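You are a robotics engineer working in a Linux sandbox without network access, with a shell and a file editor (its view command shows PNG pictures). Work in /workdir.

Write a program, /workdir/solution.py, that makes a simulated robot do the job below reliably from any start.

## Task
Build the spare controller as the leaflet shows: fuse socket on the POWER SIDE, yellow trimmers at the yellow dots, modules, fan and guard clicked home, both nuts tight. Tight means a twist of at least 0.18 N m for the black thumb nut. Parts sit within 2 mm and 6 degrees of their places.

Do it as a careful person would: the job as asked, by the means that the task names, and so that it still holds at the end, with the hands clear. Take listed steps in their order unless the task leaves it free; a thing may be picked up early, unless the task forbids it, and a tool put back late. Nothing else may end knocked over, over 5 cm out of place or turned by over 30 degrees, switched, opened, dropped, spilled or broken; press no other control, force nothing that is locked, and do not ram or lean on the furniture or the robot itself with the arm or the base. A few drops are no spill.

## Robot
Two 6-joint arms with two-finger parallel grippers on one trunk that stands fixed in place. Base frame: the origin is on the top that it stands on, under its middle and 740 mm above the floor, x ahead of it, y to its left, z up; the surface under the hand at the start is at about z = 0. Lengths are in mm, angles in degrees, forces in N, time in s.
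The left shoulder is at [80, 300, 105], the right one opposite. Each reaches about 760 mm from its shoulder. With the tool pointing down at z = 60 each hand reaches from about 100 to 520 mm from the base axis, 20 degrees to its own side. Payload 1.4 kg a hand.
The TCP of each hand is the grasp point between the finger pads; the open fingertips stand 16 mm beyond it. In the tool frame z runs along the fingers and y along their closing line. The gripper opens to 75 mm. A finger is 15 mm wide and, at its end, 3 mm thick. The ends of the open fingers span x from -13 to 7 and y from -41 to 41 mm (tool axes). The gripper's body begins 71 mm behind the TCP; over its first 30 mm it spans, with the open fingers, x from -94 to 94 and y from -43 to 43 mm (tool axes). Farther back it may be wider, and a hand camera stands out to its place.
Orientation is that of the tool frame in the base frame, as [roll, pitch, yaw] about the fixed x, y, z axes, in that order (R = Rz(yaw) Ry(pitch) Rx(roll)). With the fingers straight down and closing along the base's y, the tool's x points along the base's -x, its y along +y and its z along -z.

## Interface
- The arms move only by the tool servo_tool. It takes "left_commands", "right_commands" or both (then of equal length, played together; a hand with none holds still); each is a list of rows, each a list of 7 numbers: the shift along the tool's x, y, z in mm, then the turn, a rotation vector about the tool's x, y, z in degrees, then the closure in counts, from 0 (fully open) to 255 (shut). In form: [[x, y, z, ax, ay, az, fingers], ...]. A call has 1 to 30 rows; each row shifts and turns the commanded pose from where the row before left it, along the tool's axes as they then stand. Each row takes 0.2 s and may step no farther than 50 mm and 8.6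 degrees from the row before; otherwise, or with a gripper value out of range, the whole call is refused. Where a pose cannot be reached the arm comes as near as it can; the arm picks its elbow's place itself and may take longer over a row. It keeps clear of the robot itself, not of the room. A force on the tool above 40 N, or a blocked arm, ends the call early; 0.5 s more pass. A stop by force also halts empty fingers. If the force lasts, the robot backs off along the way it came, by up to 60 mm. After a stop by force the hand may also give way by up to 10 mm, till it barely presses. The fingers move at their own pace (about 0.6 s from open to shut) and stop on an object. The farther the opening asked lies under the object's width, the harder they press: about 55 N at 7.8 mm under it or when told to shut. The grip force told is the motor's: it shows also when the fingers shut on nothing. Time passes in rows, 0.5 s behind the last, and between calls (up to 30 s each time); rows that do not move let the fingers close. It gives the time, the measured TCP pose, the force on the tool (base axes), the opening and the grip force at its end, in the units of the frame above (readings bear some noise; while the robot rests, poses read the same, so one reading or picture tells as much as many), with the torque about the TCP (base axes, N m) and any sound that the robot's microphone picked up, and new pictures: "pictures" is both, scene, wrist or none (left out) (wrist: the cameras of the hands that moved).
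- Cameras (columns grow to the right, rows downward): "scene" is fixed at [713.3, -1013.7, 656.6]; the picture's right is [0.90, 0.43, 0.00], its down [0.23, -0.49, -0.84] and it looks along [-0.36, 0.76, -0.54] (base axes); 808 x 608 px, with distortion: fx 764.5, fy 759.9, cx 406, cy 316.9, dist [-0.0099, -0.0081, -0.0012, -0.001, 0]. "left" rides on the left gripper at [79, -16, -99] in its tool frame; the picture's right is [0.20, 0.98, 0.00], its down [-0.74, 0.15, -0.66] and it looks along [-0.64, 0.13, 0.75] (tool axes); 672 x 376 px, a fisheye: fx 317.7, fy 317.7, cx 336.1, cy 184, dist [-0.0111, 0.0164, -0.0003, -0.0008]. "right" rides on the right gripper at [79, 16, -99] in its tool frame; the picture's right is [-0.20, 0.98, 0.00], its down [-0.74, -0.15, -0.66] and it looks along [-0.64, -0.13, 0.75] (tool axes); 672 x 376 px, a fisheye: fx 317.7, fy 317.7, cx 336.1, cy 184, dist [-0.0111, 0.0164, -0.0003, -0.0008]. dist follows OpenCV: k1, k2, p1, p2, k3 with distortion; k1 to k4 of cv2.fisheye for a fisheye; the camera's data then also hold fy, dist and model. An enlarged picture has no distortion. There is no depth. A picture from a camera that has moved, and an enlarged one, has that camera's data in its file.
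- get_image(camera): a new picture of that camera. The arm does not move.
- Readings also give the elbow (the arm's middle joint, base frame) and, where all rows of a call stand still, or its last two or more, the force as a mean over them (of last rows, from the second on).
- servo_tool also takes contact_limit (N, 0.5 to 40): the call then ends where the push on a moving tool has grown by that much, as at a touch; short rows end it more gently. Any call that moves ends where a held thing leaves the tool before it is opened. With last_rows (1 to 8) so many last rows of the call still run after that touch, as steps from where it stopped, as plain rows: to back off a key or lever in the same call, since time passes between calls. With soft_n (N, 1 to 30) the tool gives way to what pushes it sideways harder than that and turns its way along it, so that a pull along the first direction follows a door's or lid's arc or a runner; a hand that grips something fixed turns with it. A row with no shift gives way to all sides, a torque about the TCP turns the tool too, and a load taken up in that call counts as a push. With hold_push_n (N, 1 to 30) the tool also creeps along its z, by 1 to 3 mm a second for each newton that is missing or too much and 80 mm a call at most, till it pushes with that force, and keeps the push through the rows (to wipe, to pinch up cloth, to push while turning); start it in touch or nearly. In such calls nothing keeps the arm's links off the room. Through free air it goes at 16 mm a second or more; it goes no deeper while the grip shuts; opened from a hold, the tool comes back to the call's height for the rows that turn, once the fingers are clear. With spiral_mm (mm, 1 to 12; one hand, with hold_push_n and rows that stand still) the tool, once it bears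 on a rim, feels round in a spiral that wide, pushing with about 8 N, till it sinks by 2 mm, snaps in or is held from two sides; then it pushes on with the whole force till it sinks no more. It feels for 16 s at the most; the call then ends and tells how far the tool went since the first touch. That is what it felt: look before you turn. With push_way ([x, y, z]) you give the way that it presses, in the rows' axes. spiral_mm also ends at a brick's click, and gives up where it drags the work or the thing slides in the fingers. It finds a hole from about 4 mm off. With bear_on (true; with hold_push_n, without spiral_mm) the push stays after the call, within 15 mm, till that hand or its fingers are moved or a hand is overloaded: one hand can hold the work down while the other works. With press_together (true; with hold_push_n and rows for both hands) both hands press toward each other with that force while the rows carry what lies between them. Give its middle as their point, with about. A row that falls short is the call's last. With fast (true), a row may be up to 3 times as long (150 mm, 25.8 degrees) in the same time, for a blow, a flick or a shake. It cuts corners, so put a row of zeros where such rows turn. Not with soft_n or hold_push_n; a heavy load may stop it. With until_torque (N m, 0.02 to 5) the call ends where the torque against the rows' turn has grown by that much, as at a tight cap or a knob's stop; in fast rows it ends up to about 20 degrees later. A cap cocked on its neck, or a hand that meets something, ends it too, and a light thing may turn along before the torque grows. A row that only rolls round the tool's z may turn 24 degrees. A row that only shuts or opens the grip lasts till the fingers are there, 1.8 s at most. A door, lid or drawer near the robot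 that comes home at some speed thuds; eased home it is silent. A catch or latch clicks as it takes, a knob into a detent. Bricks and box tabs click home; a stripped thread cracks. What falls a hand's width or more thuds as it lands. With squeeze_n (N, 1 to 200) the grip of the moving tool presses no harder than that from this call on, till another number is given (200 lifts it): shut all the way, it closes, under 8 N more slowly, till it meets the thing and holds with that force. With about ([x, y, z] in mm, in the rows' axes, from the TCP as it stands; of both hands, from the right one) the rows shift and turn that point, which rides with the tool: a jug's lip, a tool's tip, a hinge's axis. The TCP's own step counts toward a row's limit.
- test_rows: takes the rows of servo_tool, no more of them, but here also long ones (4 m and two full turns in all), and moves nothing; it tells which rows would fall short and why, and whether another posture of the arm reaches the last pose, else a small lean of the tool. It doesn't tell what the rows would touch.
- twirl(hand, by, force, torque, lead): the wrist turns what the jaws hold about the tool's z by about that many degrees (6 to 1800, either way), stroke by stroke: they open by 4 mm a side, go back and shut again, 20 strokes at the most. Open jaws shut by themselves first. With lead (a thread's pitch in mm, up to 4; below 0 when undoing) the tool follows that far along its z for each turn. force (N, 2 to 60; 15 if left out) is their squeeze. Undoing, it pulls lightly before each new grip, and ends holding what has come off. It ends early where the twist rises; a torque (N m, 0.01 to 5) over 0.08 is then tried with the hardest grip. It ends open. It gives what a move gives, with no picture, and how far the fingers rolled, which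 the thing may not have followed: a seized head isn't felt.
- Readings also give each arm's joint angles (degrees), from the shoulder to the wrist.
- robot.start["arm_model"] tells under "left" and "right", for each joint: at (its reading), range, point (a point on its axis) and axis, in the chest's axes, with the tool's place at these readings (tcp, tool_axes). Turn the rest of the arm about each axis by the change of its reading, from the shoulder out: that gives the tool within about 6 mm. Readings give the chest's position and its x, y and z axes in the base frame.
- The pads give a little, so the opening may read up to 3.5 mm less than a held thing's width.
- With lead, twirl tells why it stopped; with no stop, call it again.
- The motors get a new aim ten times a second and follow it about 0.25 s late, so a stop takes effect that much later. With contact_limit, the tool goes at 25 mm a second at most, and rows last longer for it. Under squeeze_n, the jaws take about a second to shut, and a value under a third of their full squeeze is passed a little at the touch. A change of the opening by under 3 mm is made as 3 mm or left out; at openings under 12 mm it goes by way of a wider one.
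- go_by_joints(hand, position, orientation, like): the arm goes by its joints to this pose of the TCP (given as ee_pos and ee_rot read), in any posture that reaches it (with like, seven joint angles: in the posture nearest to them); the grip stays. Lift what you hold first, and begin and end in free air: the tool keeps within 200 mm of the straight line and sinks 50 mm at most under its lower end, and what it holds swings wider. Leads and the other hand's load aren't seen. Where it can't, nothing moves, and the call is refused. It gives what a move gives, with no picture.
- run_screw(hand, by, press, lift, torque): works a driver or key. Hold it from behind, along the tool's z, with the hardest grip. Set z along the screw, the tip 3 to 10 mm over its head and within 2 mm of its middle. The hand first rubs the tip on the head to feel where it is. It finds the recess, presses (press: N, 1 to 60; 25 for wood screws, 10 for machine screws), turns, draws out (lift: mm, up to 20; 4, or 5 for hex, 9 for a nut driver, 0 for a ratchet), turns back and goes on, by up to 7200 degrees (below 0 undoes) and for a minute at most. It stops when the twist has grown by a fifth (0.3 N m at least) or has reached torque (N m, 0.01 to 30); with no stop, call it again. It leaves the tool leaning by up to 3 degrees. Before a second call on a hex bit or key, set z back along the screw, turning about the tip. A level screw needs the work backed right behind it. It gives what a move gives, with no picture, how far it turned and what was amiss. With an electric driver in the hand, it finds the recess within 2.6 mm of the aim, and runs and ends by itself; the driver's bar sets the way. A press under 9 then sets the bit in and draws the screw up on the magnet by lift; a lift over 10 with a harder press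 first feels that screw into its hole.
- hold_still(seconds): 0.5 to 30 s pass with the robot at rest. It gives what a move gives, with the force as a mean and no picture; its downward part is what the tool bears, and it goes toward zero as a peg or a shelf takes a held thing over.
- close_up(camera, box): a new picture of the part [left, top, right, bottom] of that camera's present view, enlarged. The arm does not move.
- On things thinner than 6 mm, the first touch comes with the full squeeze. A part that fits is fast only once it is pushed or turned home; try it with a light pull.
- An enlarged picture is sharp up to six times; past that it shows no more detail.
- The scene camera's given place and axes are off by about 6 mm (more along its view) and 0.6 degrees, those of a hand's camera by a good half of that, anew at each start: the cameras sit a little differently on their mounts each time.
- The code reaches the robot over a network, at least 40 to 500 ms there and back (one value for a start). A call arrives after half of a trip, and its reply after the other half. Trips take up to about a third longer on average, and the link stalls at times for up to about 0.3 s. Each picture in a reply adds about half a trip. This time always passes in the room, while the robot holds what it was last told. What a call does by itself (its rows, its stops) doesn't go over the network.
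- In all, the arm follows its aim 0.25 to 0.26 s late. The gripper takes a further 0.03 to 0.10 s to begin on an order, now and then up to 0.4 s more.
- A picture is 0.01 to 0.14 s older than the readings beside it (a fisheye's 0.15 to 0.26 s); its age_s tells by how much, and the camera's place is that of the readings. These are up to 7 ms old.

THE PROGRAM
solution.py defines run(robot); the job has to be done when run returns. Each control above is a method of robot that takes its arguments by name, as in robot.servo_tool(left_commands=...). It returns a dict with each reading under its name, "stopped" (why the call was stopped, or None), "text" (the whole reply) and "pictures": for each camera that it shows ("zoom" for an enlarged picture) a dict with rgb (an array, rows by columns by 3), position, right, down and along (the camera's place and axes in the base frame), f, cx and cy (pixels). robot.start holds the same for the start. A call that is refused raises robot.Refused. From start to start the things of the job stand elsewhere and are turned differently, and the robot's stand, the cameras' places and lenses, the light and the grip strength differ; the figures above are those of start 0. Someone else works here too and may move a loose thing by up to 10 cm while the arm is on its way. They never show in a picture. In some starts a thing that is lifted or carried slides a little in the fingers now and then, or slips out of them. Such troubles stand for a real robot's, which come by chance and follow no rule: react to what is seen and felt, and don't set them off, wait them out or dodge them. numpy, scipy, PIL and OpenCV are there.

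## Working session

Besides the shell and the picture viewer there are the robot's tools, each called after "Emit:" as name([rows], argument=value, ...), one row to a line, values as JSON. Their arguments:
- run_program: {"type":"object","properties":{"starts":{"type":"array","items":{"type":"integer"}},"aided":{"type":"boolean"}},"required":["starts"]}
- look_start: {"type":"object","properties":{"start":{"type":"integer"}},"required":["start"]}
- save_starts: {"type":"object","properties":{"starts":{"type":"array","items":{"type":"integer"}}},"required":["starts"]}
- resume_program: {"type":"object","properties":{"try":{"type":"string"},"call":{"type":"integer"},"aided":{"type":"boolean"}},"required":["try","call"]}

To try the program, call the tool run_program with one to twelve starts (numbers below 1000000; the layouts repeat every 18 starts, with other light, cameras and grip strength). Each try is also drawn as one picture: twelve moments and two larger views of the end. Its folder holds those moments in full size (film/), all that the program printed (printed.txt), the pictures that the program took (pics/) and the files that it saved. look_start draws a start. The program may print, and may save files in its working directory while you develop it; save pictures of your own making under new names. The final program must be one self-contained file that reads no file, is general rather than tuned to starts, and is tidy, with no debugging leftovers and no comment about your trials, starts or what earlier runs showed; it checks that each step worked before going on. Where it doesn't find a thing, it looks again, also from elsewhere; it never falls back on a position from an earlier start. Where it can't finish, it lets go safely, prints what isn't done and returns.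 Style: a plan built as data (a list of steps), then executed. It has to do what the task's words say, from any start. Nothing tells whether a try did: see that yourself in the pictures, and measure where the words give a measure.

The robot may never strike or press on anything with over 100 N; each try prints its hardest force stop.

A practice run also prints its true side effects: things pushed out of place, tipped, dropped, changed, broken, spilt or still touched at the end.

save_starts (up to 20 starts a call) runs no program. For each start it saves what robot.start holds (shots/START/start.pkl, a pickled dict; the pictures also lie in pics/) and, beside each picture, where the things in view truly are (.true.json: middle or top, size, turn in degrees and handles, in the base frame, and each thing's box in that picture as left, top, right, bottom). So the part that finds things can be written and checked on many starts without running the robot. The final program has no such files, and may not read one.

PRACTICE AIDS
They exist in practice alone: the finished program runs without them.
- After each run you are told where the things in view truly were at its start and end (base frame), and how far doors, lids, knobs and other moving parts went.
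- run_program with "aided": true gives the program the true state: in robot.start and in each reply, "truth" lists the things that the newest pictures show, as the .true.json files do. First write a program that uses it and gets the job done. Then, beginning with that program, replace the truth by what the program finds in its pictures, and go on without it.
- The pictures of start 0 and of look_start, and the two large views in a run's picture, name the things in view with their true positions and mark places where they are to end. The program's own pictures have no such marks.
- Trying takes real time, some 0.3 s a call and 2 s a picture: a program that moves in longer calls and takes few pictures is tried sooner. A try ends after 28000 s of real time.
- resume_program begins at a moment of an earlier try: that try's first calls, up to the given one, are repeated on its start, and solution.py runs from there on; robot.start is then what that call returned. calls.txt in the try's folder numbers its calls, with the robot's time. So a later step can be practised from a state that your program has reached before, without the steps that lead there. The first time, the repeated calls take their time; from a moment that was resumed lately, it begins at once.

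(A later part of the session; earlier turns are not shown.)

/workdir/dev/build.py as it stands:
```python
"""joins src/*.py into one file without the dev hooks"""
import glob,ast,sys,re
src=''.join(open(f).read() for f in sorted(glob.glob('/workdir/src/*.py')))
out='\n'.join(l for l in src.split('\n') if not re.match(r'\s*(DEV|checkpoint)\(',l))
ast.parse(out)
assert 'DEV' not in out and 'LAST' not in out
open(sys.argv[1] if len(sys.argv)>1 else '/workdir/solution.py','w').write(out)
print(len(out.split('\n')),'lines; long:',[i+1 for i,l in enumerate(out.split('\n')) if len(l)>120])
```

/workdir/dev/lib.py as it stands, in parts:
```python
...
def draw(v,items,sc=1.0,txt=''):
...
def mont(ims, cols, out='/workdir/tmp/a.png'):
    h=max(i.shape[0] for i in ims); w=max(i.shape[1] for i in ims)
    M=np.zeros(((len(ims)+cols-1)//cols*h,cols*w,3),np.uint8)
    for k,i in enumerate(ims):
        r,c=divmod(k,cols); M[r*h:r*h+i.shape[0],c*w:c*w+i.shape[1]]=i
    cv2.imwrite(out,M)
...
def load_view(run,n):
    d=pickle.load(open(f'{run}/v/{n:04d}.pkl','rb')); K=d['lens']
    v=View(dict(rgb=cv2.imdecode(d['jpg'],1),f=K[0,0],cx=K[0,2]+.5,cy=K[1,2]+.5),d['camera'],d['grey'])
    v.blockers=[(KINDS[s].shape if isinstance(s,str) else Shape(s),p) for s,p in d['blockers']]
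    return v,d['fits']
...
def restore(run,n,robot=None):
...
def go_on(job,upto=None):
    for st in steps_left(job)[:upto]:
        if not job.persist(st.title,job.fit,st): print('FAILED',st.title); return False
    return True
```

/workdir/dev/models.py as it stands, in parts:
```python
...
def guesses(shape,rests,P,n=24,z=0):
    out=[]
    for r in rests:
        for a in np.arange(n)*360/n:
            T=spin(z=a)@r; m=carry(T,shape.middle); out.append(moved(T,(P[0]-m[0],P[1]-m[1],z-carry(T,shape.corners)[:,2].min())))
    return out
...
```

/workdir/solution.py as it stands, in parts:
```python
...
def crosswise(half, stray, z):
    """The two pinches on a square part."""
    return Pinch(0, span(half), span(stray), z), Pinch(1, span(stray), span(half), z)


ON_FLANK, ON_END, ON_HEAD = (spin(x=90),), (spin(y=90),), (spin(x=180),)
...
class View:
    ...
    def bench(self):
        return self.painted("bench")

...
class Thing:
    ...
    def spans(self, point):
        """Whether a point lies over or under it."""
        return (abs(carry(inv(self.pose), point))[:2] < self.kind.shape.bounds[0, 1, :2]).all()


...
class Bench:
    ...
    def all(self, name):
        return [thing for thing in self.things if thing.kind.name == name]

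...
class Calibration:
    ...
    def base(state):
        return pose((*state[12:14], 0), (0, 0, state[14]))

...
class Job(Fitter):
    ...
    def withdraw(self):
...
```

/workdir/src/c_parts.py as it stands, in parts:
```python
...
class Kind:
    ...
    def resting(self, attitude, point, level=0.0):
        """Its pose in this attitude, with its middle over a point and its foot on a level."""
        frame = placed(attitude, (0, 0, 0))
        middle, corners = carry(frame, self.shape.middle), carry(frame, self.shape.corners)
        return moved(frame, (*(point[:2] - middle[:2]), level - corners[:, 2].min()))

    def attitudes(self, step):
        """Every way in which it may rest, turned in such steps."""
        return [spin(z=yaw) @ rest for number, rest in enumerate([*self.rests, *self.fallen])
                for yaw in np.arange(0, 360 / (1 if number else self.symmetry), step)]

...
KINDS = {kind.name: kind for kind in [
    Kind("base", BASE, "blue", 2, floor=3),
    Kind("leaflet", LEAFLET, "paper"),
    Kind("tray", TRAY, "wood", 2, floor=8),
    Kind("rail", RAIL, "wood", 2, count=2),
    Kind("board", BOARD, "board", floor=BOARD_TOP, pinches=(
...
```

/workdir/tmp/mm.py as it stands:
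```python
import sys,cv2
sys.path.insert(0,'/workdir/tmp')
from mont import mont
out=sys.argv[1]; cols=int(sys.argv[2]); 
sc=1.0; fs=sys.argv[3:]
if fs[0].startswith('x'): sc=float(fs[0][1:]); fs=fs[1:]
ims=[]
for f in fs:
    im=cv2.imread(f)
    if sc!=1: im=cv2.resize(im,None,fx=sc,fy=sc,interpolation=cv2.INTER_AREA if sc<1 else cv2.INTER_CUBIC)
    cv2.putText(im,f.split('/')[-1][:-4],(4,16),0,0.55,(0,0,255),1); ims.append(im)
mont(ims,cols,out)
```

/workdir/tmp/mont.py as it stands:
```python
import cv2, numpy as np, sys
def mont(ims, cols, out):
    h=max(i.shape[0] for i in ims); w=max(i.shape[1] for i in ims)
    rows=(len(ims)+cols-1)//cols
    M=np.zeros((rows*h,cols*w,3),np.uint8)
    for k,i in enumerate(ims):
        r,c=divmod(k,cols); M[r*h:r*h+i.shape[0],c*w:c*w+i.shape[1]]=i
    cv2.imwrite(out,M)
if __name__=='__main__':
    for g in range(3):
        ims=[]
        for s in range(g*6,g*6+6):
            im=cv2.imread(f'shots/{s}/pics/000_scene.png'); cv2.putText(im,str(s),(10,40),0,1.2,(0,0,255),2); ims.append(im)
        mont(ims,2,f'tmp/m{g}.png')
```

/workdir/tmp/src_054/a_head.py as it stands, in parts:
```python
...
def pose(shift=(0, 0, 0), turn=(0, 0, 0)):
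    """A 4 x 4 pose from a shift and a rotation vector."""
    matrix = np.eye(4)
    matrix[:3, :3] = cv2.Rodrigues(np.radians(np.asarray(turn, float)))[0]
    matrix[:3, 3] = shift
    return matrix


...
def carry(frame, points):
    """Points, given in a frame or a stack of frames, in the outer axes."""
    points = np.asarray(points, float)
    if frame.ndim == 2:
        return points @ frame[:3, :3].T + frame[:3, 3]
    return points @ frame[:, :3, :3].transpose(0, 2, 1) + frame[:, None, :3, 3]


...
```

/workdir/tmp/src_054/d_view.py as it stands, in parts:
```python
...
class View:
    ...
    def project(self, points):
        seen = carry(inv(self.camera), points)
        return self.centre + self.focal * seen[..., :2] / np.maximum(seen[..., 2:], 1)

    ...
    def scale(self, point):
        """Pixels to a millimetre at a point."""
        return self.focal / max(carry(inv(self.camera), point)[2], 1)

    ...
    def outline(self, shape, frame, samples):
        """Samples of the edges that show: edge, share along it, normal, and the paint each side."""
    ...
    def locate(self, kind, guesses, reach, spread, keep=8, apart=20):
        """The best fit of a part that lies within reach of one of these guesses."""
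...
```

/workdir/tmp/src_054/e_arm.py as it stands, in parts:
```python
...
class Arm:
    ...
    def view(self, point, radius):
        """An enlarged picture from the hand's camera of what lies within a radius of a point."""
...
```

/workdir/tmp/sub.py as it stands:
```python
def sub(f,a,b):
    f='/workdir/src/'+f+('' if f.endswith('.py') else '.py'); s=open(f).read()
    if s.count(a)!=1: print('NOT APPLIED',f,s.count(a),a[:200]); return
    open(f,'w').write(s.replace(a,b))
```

View /workdir/tmp/m.png

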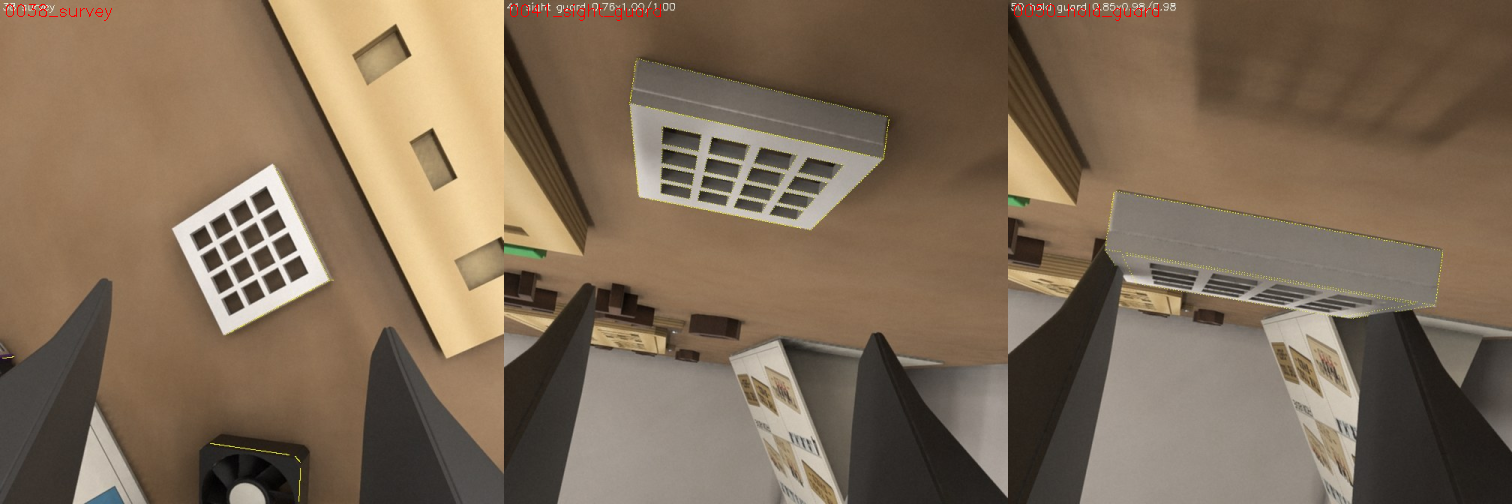

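```bash
cd /workdir/tmp; cat > g8.py <<'E'
import sys; sys.path.insert(0,'/workdir/dev')
from lib import *
import glob,random
random.seed(int(sys.argv[1])); fs=glob.glob('/workdir/runs/05[014]_start*/v/*_survey.jpg'); fs=[f for f in fs if 'start142' not in f]; random.shuffle(fs)
t0=time.time(); res={n:[] for n in('nut','fan','guard')}
for f in fs:
    if time.time()-t0>400: break
    run=os.path.dirname(os.path.dirname(f)); n=int(os.path.basename(f)[:4]); v,fits=load_view(run,n)
    for name,T in fits:
        if name not in res or T[2,2]<.9 or T[2,3]>5: continue
        k=KINDS[name]; v.blockers=[b for b in v.blockers if b[0] is not k.shape]
        if v.outline(k.shape,T,100)[-1]<.9: continue
        r=k.shape.radius; sp=(r/2,r/2,4,3*(1 if r<30 else .3),3*(1 if r<30 else .3),15); m=carry(T,k.shape.middle); at=k.attitudes(15)
        fit=v.locate(k,[k.resting(a,m,0) for a in at],.8*r,sp)
        up=v.locate(k,[k.resting(a,m,0) for a in at if a[2,2]>.9],.8*r,sp); dn=v.locate(k,[k.resting(a,m,0) for a in at if a[2,2]<-.9],.8*r,sp)
        res[name].append((fit.pose[2,2],up.score,dn.score,fit.score))
        if fit.pose[2,2]<.9: print(run[-12:],n,name,np.round(res[name][-1],2),round(v.scale(m),1))
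for k,r in res.items():
    r=np.array(r); print(k,len(r),'wrong',(r[:,0]<.9).sum(),'margin',np.percentile(r[:,1]-r[:,2],[0,5,25,50]).round(2))
E
python g8.py 1 > g8a.txt & python g8.py 2 > g8b.txt; wait; cat g8a.txt g8b.txt
```

```text
051_start135 721 nut [0.   0.58 0.52 0.47] 1.6
050_start123 57 nut [-1.    0.41  0.43  0.43] 1.1
054_start147 859 nut [-1.    0.41  0.52  0.52] 3.7
050_start122 93 nut [-0.    0.41  0.31  0.41] 1.3
054_start145 624 nut [-1.    0.43  0.5   0.5 ] 1.4
054_start147 185 nut [-1.    0.58  0.53  0.53] 1.9
050_start123 832 nut [-1.    0.35  0.56  0.56] 3.3
051_start135 31 nut [-1.    0.59  0.59  0.59] 2.3
051_start131 95 nut [-1.    0.4   0.42  0.42] 1.3
054_start140 48 nut [-1.    0.38  0.5   0.5 ] 2.1
nut 156 wrong 10 margin [-0.2  -0.01  0.05  0.1 ]
fan 41 wrong 0 margin [0.04 0.09 0.12 0.13]
guard 91 wrong 0 margin [0.14 0.19 0.27 0.34]
051_start133 31 nut [-1.    0.57  0.6   0.6 ] 1.8
054_start140 48 nut [-1.    0.38  0.5   0.5 ] 2.1
054_start145 624 nut [-1.    0.43  0.5   0.5 ] 1.4
050_start123 832 nut [-1.    0.35  0.56  0.56] 3.3
051_start135 31 nut [-1.    0.59  0.59  0.59] 2.3
054_start147 185 nut [-1.    0.58  0.53  0.53] 1.9
051_start131 95 nut [-1.    0.4   0.42  0.42] 1.3
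050_start123 57 nut [-1.    0.41  0.43  0.43] 1.1
054_start147 859 nut [-1.    0.41  0.52  0.52] 3.7
nut 155 wrong 9 margin [-0.2  -0.01  0.06  0.11]
fan 43 wrong 0 margin [0.04 0.08 0.1  0.13]
guard 88 wrong 0 margin [0.14 0.19 0.27 0.34]
```

```bash
cd /workdir/tmp; cat > g9.py <<'E'
import sys; sys.path.insert(0,'/workdir/dev')
from lib import *
C=[('051_start135',721),('050_start123',57),('054_start147',859),('050_start122',93),('054_start145',624),('054_start147',185),('050_start123',832),('051_start135',31),('051_start131',95),('054_start140',48),('051_start133',31),('056_start11',100)]
ims=[];k=KINDS['nut']
for run,n in C:
    v,fits=load_view('/workdir/runs/'+run,n); v.blockers=[b for b in v.blockers if b[0] is not k.shape]
    for name,T in fits:
        if name!='nut' or T[2,3]>20 or v.outline(k.shape,T,100)[-1]<.9: continue
        r=k.shape.radius; sp=(r/2,r/2,4,3,3,15); m=carry(T,k.shape.middle); at=k.attitudes(15)
        fit=v.locate(k,[k.resting(a,m,0) for a in at],.8*r,sp)
        if fit.pose[2,2]>.9: continue
        up=v.locate(k,[k.resting(a,m,0) for a in at if a[2,2]>.9],.8*r,sp)
        s=240/(44*v.scale(m)); p=(v.project(m[None])[0]*s).astype(int)
        im=draw(v,[(k.shape,up.pose,(0,255,255))],s); im=cv2.copyMakeBorder(im,120,120,120,120,0)[p[1]:p[1]+240,p[0]:p[0]+240].copy()
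        cv2.putText(im,f'up {up.edges:.2f}x{up.paints:.2f} {fit.edges:.2f}x{fit.paints:.2f}',(2,12),0,.45,(255,255,255)); ims.append(im)
mont(ims,6,'/workdir/tmp/m.png')
E
python g9.py; sed -n '/    def agreement/,/    def search/p' ../src/d_view.py; sed -n '/^def likeness/,/^def bench_light/p' ../src/d_view.py
```

```text
    def agreement(self, shape, frame):
        """How well the shape's paints show where this pose puts them."""
        corners = self.project(carry(frame, shape.corners))
        low, high = np.clip([corners.min(0), corners.max(0)], 0, self.size - 1)
        pixels = np.stack(np.meshgrid(*np.linspace(low, high, 44).T), -1).reshape(-1, 2)
        depth, face = self.cast(shape, frame, pixels)
        shows = (face >= 0) & (shape.paints[face] != ANY)
        shows[shows] = ~self.hidden(pixels[shows], depth[shows])
        if shows.sum() < 10:
            return 0.0
        paints = shape.paints[face[shows]]
        good = np.minimum(1.5 * likeness(self.tones_at(pixels[shows]), paints), 1)
        return np.average(good, weights=np.bincount(paints)[paints] ** -0.5)

    def search(self, shape, guesses, reach, cells=26):
def likeness(tone, paint):
    """From 0 to 1, how well tones go with a paint, or each with its own paint."""
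    hue, spread, pale, deep, dark, bright = np.moveaxis(np.float32(list(PAINTS.values()))[paint], -1, 0)
    light, red, blue = np.moveaxis(tone, -1, 0)
    cosine, sine = np.cos(np.radians(hue)), np.sin(np.radians(hue))
    along, across = red * cosine + blue * sine, blue * cosine - red * sine
    glare = np.clip(1.6 * light - 0.15, 0, 0.55) * (pale > 0.24)       # which pales the vivid paints
    nearest = np.clip(along, pale * (1 - glare), deep)
    miss = (across / (0.035 + np.radians(spread) * abs(nearest))) ** 2 + ((along - nearest) / 0.05) ** 2
    return (1 + (miss + ((light - np.clip(light, dark, bright)) / 0.15) ** 2) / 6) ** -2


def bench_light(rgb, grey):
```

View /workdir/tmp/m.png

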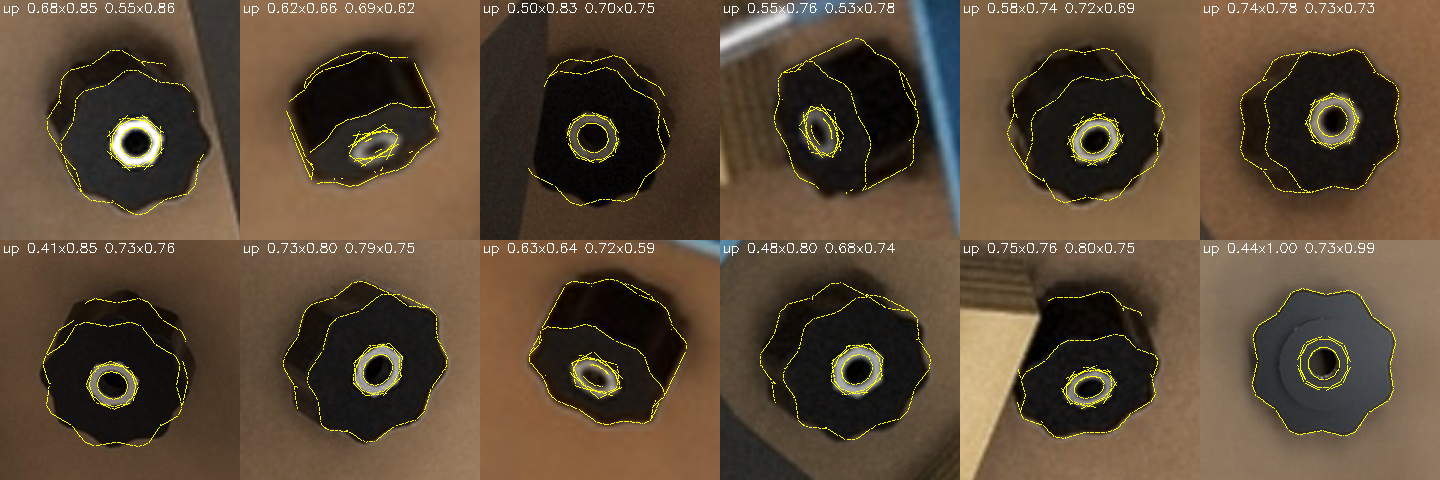

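```bash
cd /workdir/tmp; cat > e4.py <<'E'
from sub import sub
sub('f_bench','''            fit = view.locate(kind, [kind.resting(each, point, level) for each in attitudes], 0.8 * radius, spread)
''','''            guesses = [kind.resting(each, point, level) for each in attitudes]
            fit = view.locate(kind, guesses, 0.8 * radius, spread)
            if kind.fallen and not kind.lying:      # such a part stands upright, unless it clearly does not
                upright_fit = view.locate(kind, guesses[:24 // kind.symmetry], 0.8 * radius, spread, apart=10)
                fit = upright_fit if upright_fit.score > (0.84 if fit.pose[2, 2] < 0.7 else 1) * fit.score else fit
''')
E
python e4.py; cat > g8.py <<'E'
import sys; sys.path.insert(0,'/workdir/dev')
from lib import *
import glob,random
def one(run,n,want):
    v,fits=load_view(run,n)
    for name,T in fits:
        if name not in ('nut','fan','guard') or not want(name,T): continue
        k=KINDS[name]; v.blockers=[b for b in v.blockers if b[0] is not k.shape]
        if v.outline(k.shape,T,100)[-1]<.9: continue
        r=k.shape.radius; sp=(r/2,r/2,4,3*(1 if r<30 else .3),3*(1 if r<30 else .3),15); m=carry(T,k.shape.middle); g=[k.resting(a,m,0) for a in k.attitudes(15)]
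        fit=v.locate(k,g,.8*r,sp); up=v.locate(k,g[:24//k.symmetry],.8*r,sp,apart=10)
        yield name,fit.pose[2,2],up.score/fit.score
if sys.argv[1]=='t':
  for run,ns in (('056_start11',(100,121,142,161)),('056_start13',(78,96)),('056_start4',(75,93)),('054_start142',(769,791))):
    for n in ns:
        for name,u,q in one('/workdir/runs/'+run,n,lambda nm,T:T[2,2]<.7 or (run=='054_start142' and nm=='guard')): print('true fallen',run,n,name,round(u,1),round(q,2))
fs=sorted(f for f in glob.glob('/workdir/runs/05[014]_start*/v/*_survey.jpg') if 'start142' not in f)[sys.argv[1]=='t'::2]; random.seed(0); random.shuffle(fs)
t0=time.time(); res=[]
for f in fs:
    if time.time()-t0>420: break
    res+=list(one(os.path.dirname(os.path.dirname(f)),int(os.path.basename(f)[:4]),lambda nm,T:T[2,2]>.9 and T[2,3]<5))
for k in ('nut','fan','guard'): print(k,sum(r[0]==k for r in res),'ratios where another attitude won',np.round(sorted(r[2] for r in res if r[0]==k and r[1]<.7),2))
E
python g8.py t > g8a.txt & python g8.py f > g8b.txt; wait; cat g8a.txt g8b.txt
```

```text
true fallen 056_start11 100 nut -1.0 0.59
true fallen 056_start11 121 nut -1.0 0.49
true fallen 056_start11 142 nut -1.0 0.49
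true fallen 056_start11 161 nut 0.0 0.3
true fallen 056_start13 78 nut -1.0 0.57
true fallen 056_start13 96 nut -0.0 0.39
true fallen 056_start4 75 fan -1.0 0.63
true fallen 056_start4 93 fan -0.0 0.15
true fallen 054_start142 769 guard -1.0 0.6
true fallen 054_start142 791 guard -1.0 0.83
nut 102 ratios where another attitude won [0.87 0.96 1.08 1.13 1.17 1.41]
fan 25 ratios where another attitude won []
guard 56 ratios where another attitude won []Traceback (most recent call last):
  File "/workdir/tmp/g8.py", line 21, in <module>
    res+=list(one(os.path.dirname(os.path.dirname(f)),int(os.path.basename(f)[:4]),lambda nm,T:T[2,2]>.9 and T[2,3]<5))
         ~~~~^^^^^^^^^^^^^^^^^^^^^^^^^^^^^^^^^^^^^^^^^^^^^^^^^^^^^^^^^^^^^^^^^^^^^^^^^^^^^^^^^^^^^^^^^^^^^^^^^^^^^^^^^^
  File "/workdir/tmp/g8.py", line 12, in one
    yield name,fit.pose[2,2],up.score/fit.score
                             ~~~~~~~~^~~~~~~~~~
ZeroDivisionError: float division by zero
```

```bash
cd /workdir/tmp; cat > e5.py <<'E'
from sub import sub
sub('f_bench','''            if kind.fallen and not kind.lying:      # such a part stands upright, unless it clearly does not
                upright_fit = view.locate(kind, guesses[:24 // kind.symmetry], 0.8 * radius, spread, apart=10)
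                fit = upright_fit if upright_fit.score > (0.84 if fit.pose[2, 2] < 0.7 else 1) * fit.score else fit
''','''            if kind.name == "nut":      # its two ends look much alike: it stands upright unless it clearly does not
                standing = view.locate(kind, [each for each in guesses if each[2, 2] > 0.7], radius, spread, apart=10)
                fit = standing if standing.score > (0.75 if fit.pose[2, 2] < 0.7 else 1) * fit.score else fit
''')
sub('c_parts','''fallen=ON_FLANK + ON_HEAD, lean=15, pinches=crosswise(25, 9, (11.5, 16.5))),''','''fallen=ON_FLANK + ON_HEAD, lean=15, floor=17,
         pinches=crosswise(25, 9, (11.5, 16.5))),''')
sub('f_bench','''                    if thing.kind.floor and thing.spans(point)], default=0.0)''','''                    if thing.kind.floor and thing.kind is not kind and thing.pose[2, 2] > 0.7 and thing.spans(point)],
                   default=0.0)''')
sub('j_look','''        work = max((thing for thing in self.bench.things if thing.kind.floor and base.spans(thing.middle)
                    and (thing.seated or thing.error < 2)), key=lambda thing: thing.pose[2, 3])''','''        work = max((thing for name in ("base", "board", "hood") for thing in self.bench.all(name)
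                    if base.spans(thing.middle) and (thing.seated or thing.error < 2)),
                   key=lambda thing: thing.pose[2, 3])''')
E
python e5.py; grep -n "floor" ../src/*.py | cut -c1-170; cd ..; cat > dev/res1.py <<'E'
import sys; sys.path.insert(0,'/workdir/dev')
import lib
def run(robot):
    job=lib.restore('054_start142',818,robot); lib.ATTEMPTS=4; lib.go_on(job,1); job.withdraw()
E
cp dev/res1.py solution.py
```

```text
../src/c_parts.py:93:    floor: float = None     # the height at which other things may lie in it or on it
../src/c_parts.py:126:    Kind("base", BASE, "blue", 2, floor=3),
../src/c_parts.py:128:    Kind("tray", TRAY, "wood", 2, floor=8),
../src/c_parts.py:130:    Kind("board", BOARD, "board", floor=BOARD_TOP, pinches=(
../src/c_parts.py:147:    Kind("hood", HOOD, "blue", 2, floor=HOOD_TOP, pinches=crosswise(28.3, 9, (36.5, 44))),
../src/c_parts.py:148:    Kind("fan", FAN, "black", 4, fallen=ON_FLANK + ON_HEAD, lean=15, floor=17,
../src/f_bench.py:93:        return max([thing.pose[2, 3] + thing.kind.floor for thing in self.things
../src/f_bench.py:94:                    if thing.kind.floor and thing.kind is not kind and thing.pose[2, 2] > 0.7 and thing.spans(point)],
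../src/j_look.py:10:    """How much more print the base's floor shows on its -y side than on its +y side."""
../src/j_look.py:87:        """Looks at the work from several sides; tells on which side the base's floor is lettered."""
```

Emit:
resume_program(try="054_start142", call=818)

```text
start 142: the program ran to its end; ended at 2955 s after 488 calls; force stops 0; side effects: none; picture: runs/057_start142/film.png
truly, at the start (base frame, mm): circuit board middle [124.0, -101.0, 15.0], turned 154.0 degrees; blue hood middle [264.0, 109.0, 23.0], turned -53.0 degrees; motor driver middle [702.0, -310.0, 8.0], turned 20.0 degrees; motor driver middle [449.0, -88.0, 8.0], turned -73.0 degrees; motor driver middle [398.0, -245.0, 14.0], turned 114.0 degrees; motor driver middle [496.0, -485.0, 8.0], turned -99.0 degrees; motor driver middle [378.0, -359.0, 8.0], turned 102.0 degrees; red fuse middle [529.0, -194.0, 4.0], turned 109.0 degrees; terminal block middle [587.0, -174.0, 7.0], turned 27.0 degrees; radio module middle [430.0, -426.0, 8.0], turned -116.0 degrees; black fan middle [651.0, -252.0, 10.0], turned 22.0 degrees; white fan guard middle [759.0, -276.0, 5.0], turned -57.0 degrees; black thumb nut middle [375.0, -14.0, 8.0], turned 27.0 degrees; black thumb nut middle [504.0, -142.0, 8.0], turned 101.0 degrees; leaflet middle [606.0, 34.0, 133.0], turned -47.0 degrees; l-shaped letter middle [718.0, -562.0, 9.0], turned 125.0 degrees
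truly, at the end (base frame, mm): circuit board middle [386.0, -181.0, 20.0], turned -45.0 degrees; blue hood middle [386.0, -181.0, 39.0], turned -44.0 degrees; motor driver middle [423.0, -180.0, 24.0], turned -45.0 degrees; motor driver middle [368.0, -125.0, 24.0], turned -45.0 degrees; red fuse middle [330.0, -171.0, 24.0], turned -46.0 degrees; terminal block middle [361.0, -206.0, 23.0], turned 134.0 degrees; black fan middle [386.0, -181.0, 61.0], turned 46.0 degrees; white fan guard middle [364.0, -386.0, 5.0], turned 134.0 degrees; black thumb nut middle [375.0, -14.0, 8.0], turned 27.0 degrees; black thumb nut middle [504.0, -142.0, 8.0], turned 101.0 degrees; leaflet middle [-192.0, 558.0, 133.0], turned -45.0 degrees; stepper motor middle [-123.0, 228.0, 36.0], turned 55.0 degrees
guard: the guard does not sit in its place
guard: the right arm was stopped: stopped in row 17 (right hand): the held thing left the tool; the commanded pose is now the measured one
guard: the guard does not lie where it seems to
guard: the guard cannot be brought into a fit hold
FAILED guard
```

```bash
cd /workdir; python dev/build.py >/dev/null 2>&1; cd runs; grep -E ' drag |TROUBLE|route |CHECK|spot guard|sight guard|other |hold |set down|shut|STOPPED' 057_start142/log.txt | cut -c1-135 | head -90
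```

```text
819 other guard 0.86x0.87/0.23 0.57x0.85/1.00 [  7.8  -5.1   1.5 124.  130.4   4.2]
819 sight guard 0.86x0.87/0.23 [  7.8  -5.1   1.5 124.  130.4   4.2]
820 CHECK guard  [  -2.7    6.2    9.3 -179.7    0.5    0.1]
823 sight guard 0.76x0.83/0.21 [-2.54 -3.25 -2.54  0.15 -1.3   0.59]
824 CHECK guard  [   7.1    0.5    6.4 -126.5  125.8   -0.3]
827 sight guard 0.82x0.64/0.23 [ 0.52 -0.31  0.38 -0.1   0.07 -0.08]
828 CHECK guard  [   7.2    0.8    7.3 -126.5  125.9   -0.4]
828 TROUBLE guard  the guard does not sit in its place @ persist>fit>click>check
838 spot guard 0.93x0.99/1.00 [ 388.6 -176.2   72.     2.4]
841 spot guard 0.94x0.94/1.00 [ 387.9 -175.4   72.     2.7]
841 route guard right  [   5.1    8.    56.     0.   387.9 -175.4   72. ]
844 sight guard 0.89x0.96/1.00 [ 1.41 -0.68  3.39  0.27  0.07  0.05]
851 shut  [54.9 56.  -0.3 -0.2  0.7 -0.1  0.1 -0. ]
853 hold guard 0.82x0.75/0.98 [ 0.7 -0.8  0.4 -0.4 -0.  -0.1 54.9]
853 set down  [ 379.1 -330.6    9.5    0.     0.4    3.9    0.    -1. ]
856 hold guard 0.89x0.85/0.96 [-0.5  0.1 -0.6  0.3 -0.3  0.1 54.9]
863 spot guard 0.94x0.99/1.00 [ 377.7 -328.5    4.8   -0.9]
863 route guard right  [   5.2    8.    56.     0.1  377.7 -328.5    4.8]
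866 sight guard 0.91x0.99/1.00 [-0.18 -0.51 -0.8  -0.26  0.14 -0.05]
869 shut  [54.7 56.   0.3 -0.4  0.3 -0.1 -0.1  0. ]
871 hold guard 0.84x0.93/0.96 [ 0.1 -0.1  0.1  0.2 -0.1 -0.  54.7]
871 set down  [ 326.3 -279.3    9.5    0.     0.3    3.8    0.    -1. ]
874 hold guard 0.87x0.94/0.96 [ 0.3 -0.   0.3 -0.   0.   0.  54.7]
875    >  servo_tool stopped in row 12 (right hand): the force on the tool changed by as much as was asked; the commanded pose now lies
881 spot guard 0.90x1.00/1.00 [ 324.1 -277.9    4.8   -0.7]
881 route guard right  [   4.8    4.    56.    33.1  324.1 -277.9    4.8]
884 sight guard 0.92x0.99/1.00 [-0.55 -0.37  0.34  0.15  0.34  0.13]
891 shut  [54.9 56.   0.2  0.4 -0.5  0.1 -0.   0.1]
893 hold guard 0.95x0.96/0.92 [-3.  -0.1  3.2  0.2 -2.8 -0.  54.7]
893 set down  [ 235.3 -230.    28.     0.    54.2    2.7    0.    -0. ]
894    >  servo_tool stopped in row 17 (right hand): the held thing left the tool; the commanded pose is now the measured one STOPPED s
894 TROUBLE guard  the right arm was stopped: stopped in row 17 (right hand): the held thing left the tool; the commanded pose is now t
901 spot guard 0.93x0.88/1.00 [ 281.3 -240.6    4.8   -1.5]
921 spot guard 0.65x0.96/1.00 [ 282.  -243.9    4.8   -0.4]
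928 spot guard 0.92x1.00/1.00 [ 280.  -241.5    4.8   -0.9]
928 route guard right  [   4.6    8.    56.    33.   280.  -241.5    4.8]
931 sight guard 0.90x0.99/1.00 [-0.05 -0.27  0.05  0.27  0.3   0.03]
934 shut  [54.9 56.   0.8 -0.6 -0.7 -0.2 -0.2 -0.1]
936 hold guard 0.93x0.94/0.92 [-0.7 -0.2 -0.1  0.2  0.   0.1 54.9]
936 set down  [ 254.5 -354.6   28.5    3.    53.8    3.3    0.    -0.1]
939 hold guard 0.38x0.29/0.92 [-0.7 -0.  -1.2 -0.  -2.1  0.1 54.9]
940    >  servo_tool stopped in row 11 (right hand): the force on the tool changed by as much as was asked; the commanded pose now lies
946 spot guard 0.91x0.78/1.00 [ 259.1 -389.     4.8   -0.8]
946 route guard right  [   5.2    8.    56.     3.1  259.1 -389.     4.8]
949 sight guard 0.94x0.96/1.00 [ 0.45 -1.75 -0.32 -0.36  0.32  0.11]
956 shut  [54.7 56.   0.9 -0.6  0.5  0.  -0.2 -0.1]
958 hold guard 0.85x0.93/0.96 [-0.3 -0.6 -0.3 -0.1  0.1 -0.1 54.7]
958 set down  [ 342.2 -287.8   10.    -1.     2.1    3.9    0.    -1. ]
961 hold guard 0.89x0.84/0.96 [ 0.3  0.6  0.6  0.1 -0.   0.1 54.7]
962    >  servo_tool stopped in row 11 (right hand): the force on the tool changed by as much as was asked; the commanded pose now lies
968 spot guard 0.92x1.00/1.00 [ 339.8 -287.     4.8   -0.9]
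968 route guard right  [   5.     8.    56.    33.   339.8 -287.     4.8]
971 sight guard 0.89x0.99/1.00 [ 0.09 -0.11 -0.15  0.18  0.12  0.01]
976 shut  [54.9 56.   0.2  0.1 -1.  -0.1 -0.2 -0.1]
978 hold guard 0.93x0.94/0.92 [-0.5 -0.3 -0.4  0.2  0.2  0.  54.9]
978 set down  [ 296.9 -395.7   28.3    2.    55.     3.1    0.    -0. ]
981 hold guard 0.43x0.44/0.94 [-1.5 -0.1  2.7  0.3  9.3  0.3 54.9]
988 spot guard 0.95x1.00/1.00 [ 331.1 -373.9    4.8   -1.1]
991 spot guard 0.79x0.99/1.00 [ 330.3 -372.7    4.8   -1.8]
994 spot guard 0.94x0.98/1.00 [ 329.2 -371.9    4.8   -0.9]
994 route guard right  [   5.4    8.    56.     0.1  329.2 -371.9    4.8]
997 sight guard 0.94x0.93/1.00 [ 2.67 -2.57 -0.65 -0.25  0.03  0.08]
1004 shut  [54.7 56.   0.3 -0.9 -1.1  0.2  0.2 -0.1]
1006 hold guard 0.86x0.88/0.96 [-1.  -0.3 -0.8 -0.4 -0.2 -0.2 54.7]
1006 set down  [ 280.2 -272.3    9.5    0.     0.4    3.8    0.    -1. ]
1009 hold guard 0.90x0.95/0.96 [ 0.5  0.1  0.3  0.1  0.   0.3 54.7]
1010    >  servo_tool stopped in row 12 (right hand): the force on the tool changed by as much as was asked; the commanded pose now lie
1016 spot guard 0.92x1.00/1.00 [ 276.4 -270.4    4.8   -0.8]
1016 route guard right  [   5.1    8.    56.     3.   276.4 -270.4    4.8]
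1019 sight guard 0.91x0.77/1.00 [ 1.48 -0.34 -1.26 -0.2   0.39  0.26]
1022 shut  [54.7 56.  -0.9 -0.1  0.1 -0.1  0.1  0. ]
1024 hold guard 0.89x0.69/0.96 [-0.4 -0.2 -0.1 -0.1  0.2 -0.1 54.7]
1024 set down  [ 290.3 -302.5    9.5    0.     3.1    3.7    0.    -1. ]
1027 hold guard 0.90x0.83/0.96 [-0.6 -0.2 -0.4  0.3 -0.4 -0.  54.7]
1028    >  servo_tool stopped in row 12 (right hand): the force on the tool changed by as much as was asked; the commanded pose now lie
1034 spot guard 0.94x1.00/1.00 [ 287.7 -303.7    4.8   -0.5]
1034 route guard right  [   5.1    8.    56.    33.   287.7 -303.7    4.8]
1037 sight guard 0.92x1.00/1.00 [-2.14  1.1   0.68  0.43  0.34 -0.25]
1044 shut  [54.9 56.   0.6 -0.3 -0.6 -0.1 -0.1  0.2]
1046 hold guard 0.95x0.96/0.92 [-0.3 -0.5  0.1  0.2  0.2 -0.  54.9]
1046 set down  [ 313.8 -402.8   28.3    2.    55.     3.     0.    -0. ]
1049 hold guard 0.32x0.49/0.93 [-7.4  0.  -3.7  0.   4.5  0.2 54.9]
1050    >  servo_tool stopped in row 11 (right hand): the force on the tool changed by as much as was asked; the commanded pose now lie
1056 spot guard 0.92x0.89/1.00 [ 313.6 -439.4    4.8   -0.7]
1056 route guard right  [   5.4    8.    56.     0.1  313.6 -439.4    4.8]
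1059 sight guard 0.94x0.97/1.00 [ 1.12 -0.44 -0.29 -0.3   0.22  0.11]
1062 shut  [54.7 56.   0.6 -0.1  0.2 -0.  -0.2 -0. ]
1064 hold guard 0.87x0.86/0.98 [ 0.  -1.4 -0.6  0.1  0.  -0.1 54.7]
1064 set down  [ 322.4 -431.9   10.     1.     0.9    4.1    0.    -1. ]
1067 hold guard 0.86x0.96/0.96 [ 0.2  1.   0.7 -0.1 -0.1  0.2 54.7]
```

```bash
cd /workdir/runs/057_start142; python ../../tmp/mm.py /workdir/tmp/m.png 4 x0.6 v/0936_hold_guard.jpg v/0939_hold_guard.jpg v/0981_hold_guard.jpg v/1049_hold_guard.jpg; awk '$1>=936 && $1<=946' log.txt | cut -c1-150; awk '$1>=981 && $1<=986' log.txt | cut -c1-150;  awk '$1>=1068' log.txt | grep -E 'TROUBLE|route |set down|hold ' | cut -c1-120 | awk '/set down/ && $(NF-4)>20 || /TROUBLE/ || /x0.[2-5]/' | head -20
```

```text
936 hold guard 0.93x0.94/0.92 [-0.7 -0.2 -0.1  0.2  0.   0.1 54.9]
936 set down  [ 254.5 -354.6   28.5    3.    53.8    3.3    0.    -0.1]
937 lag  [0.3  0.76 0.09 0.3  0.44 0.51]
939 hold guard 0.38x0.29/0.92 [-0.7 -0.  -1.2 -0.  -2.1  0.1 54.9]
940    >  servo_tool stopped in row 11 (right hand): the force on the tool changed by as much as was asked; the commanded pose now lies on the row's l
940 touch  [ 8.   -0.11 -0.07  2.12 -0.24  0.21  0.35  0.    1.   -0.4 ]
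944 lag  [-0.27 -0.89  0.97 -0.49 -0.4  -0.12]
946 spot guard 0.91x0.78/1.00 [ 259.1 -389.     4.8   -0.8]
946 survey  [ 255.  -359.1   28.3]
946 route guard right  [   5.2    8.    56.     3.1  259.1 -389.     4.8]
981 hold guard 0.43x0.44/0.94 [-1.5 -0.1  2.7  0.3  9.3  0.3 54.9]
982 touch  [ 8.    4.82 -1.67 -0.84 -0.16 -1.55  0.19 -0.4  -0.6   4.3 ]
986 lag  [ 0.18  0.46 -0.58  0.31  0.24 -0.22]
1086 set down  [ 374.1 -452.    28.3    2.    55.1    3.1    0.    -0. ]
1089 hold guard 0.37x0.39/0.94 [-7.7 -0.2 -3.4  0.   3.9  0.1 54.9]
1105 TROUBLE guard  the guard does not lie where it seems to @ persist>fit>fetch>take
1124 set down  [ 377.2 -337.6    1.5    3.    49.8    1.8    0.     1. ]
1187 set down  [ 257.3 -401.5   28.3    2.    55.1    3.     0.    -0. ]
1190 hold guard 0.31x0.50/0.92 [-7.8 -0.2 -3.9 -0.1  4.5  0.1 54.9]
1248 set down  [ 328.4 -440.7   28.3    2.    55.2    3.     0.    -0. ]
1251 hold guard 0.45x0.39/0.93 [ 1.7 -0.4  1.5 -0.2  1.2 -0.3 54.9]
1300 TROUBLE guard  the guard cannot be brought into a fit hold @ persist>fit>fetch
```

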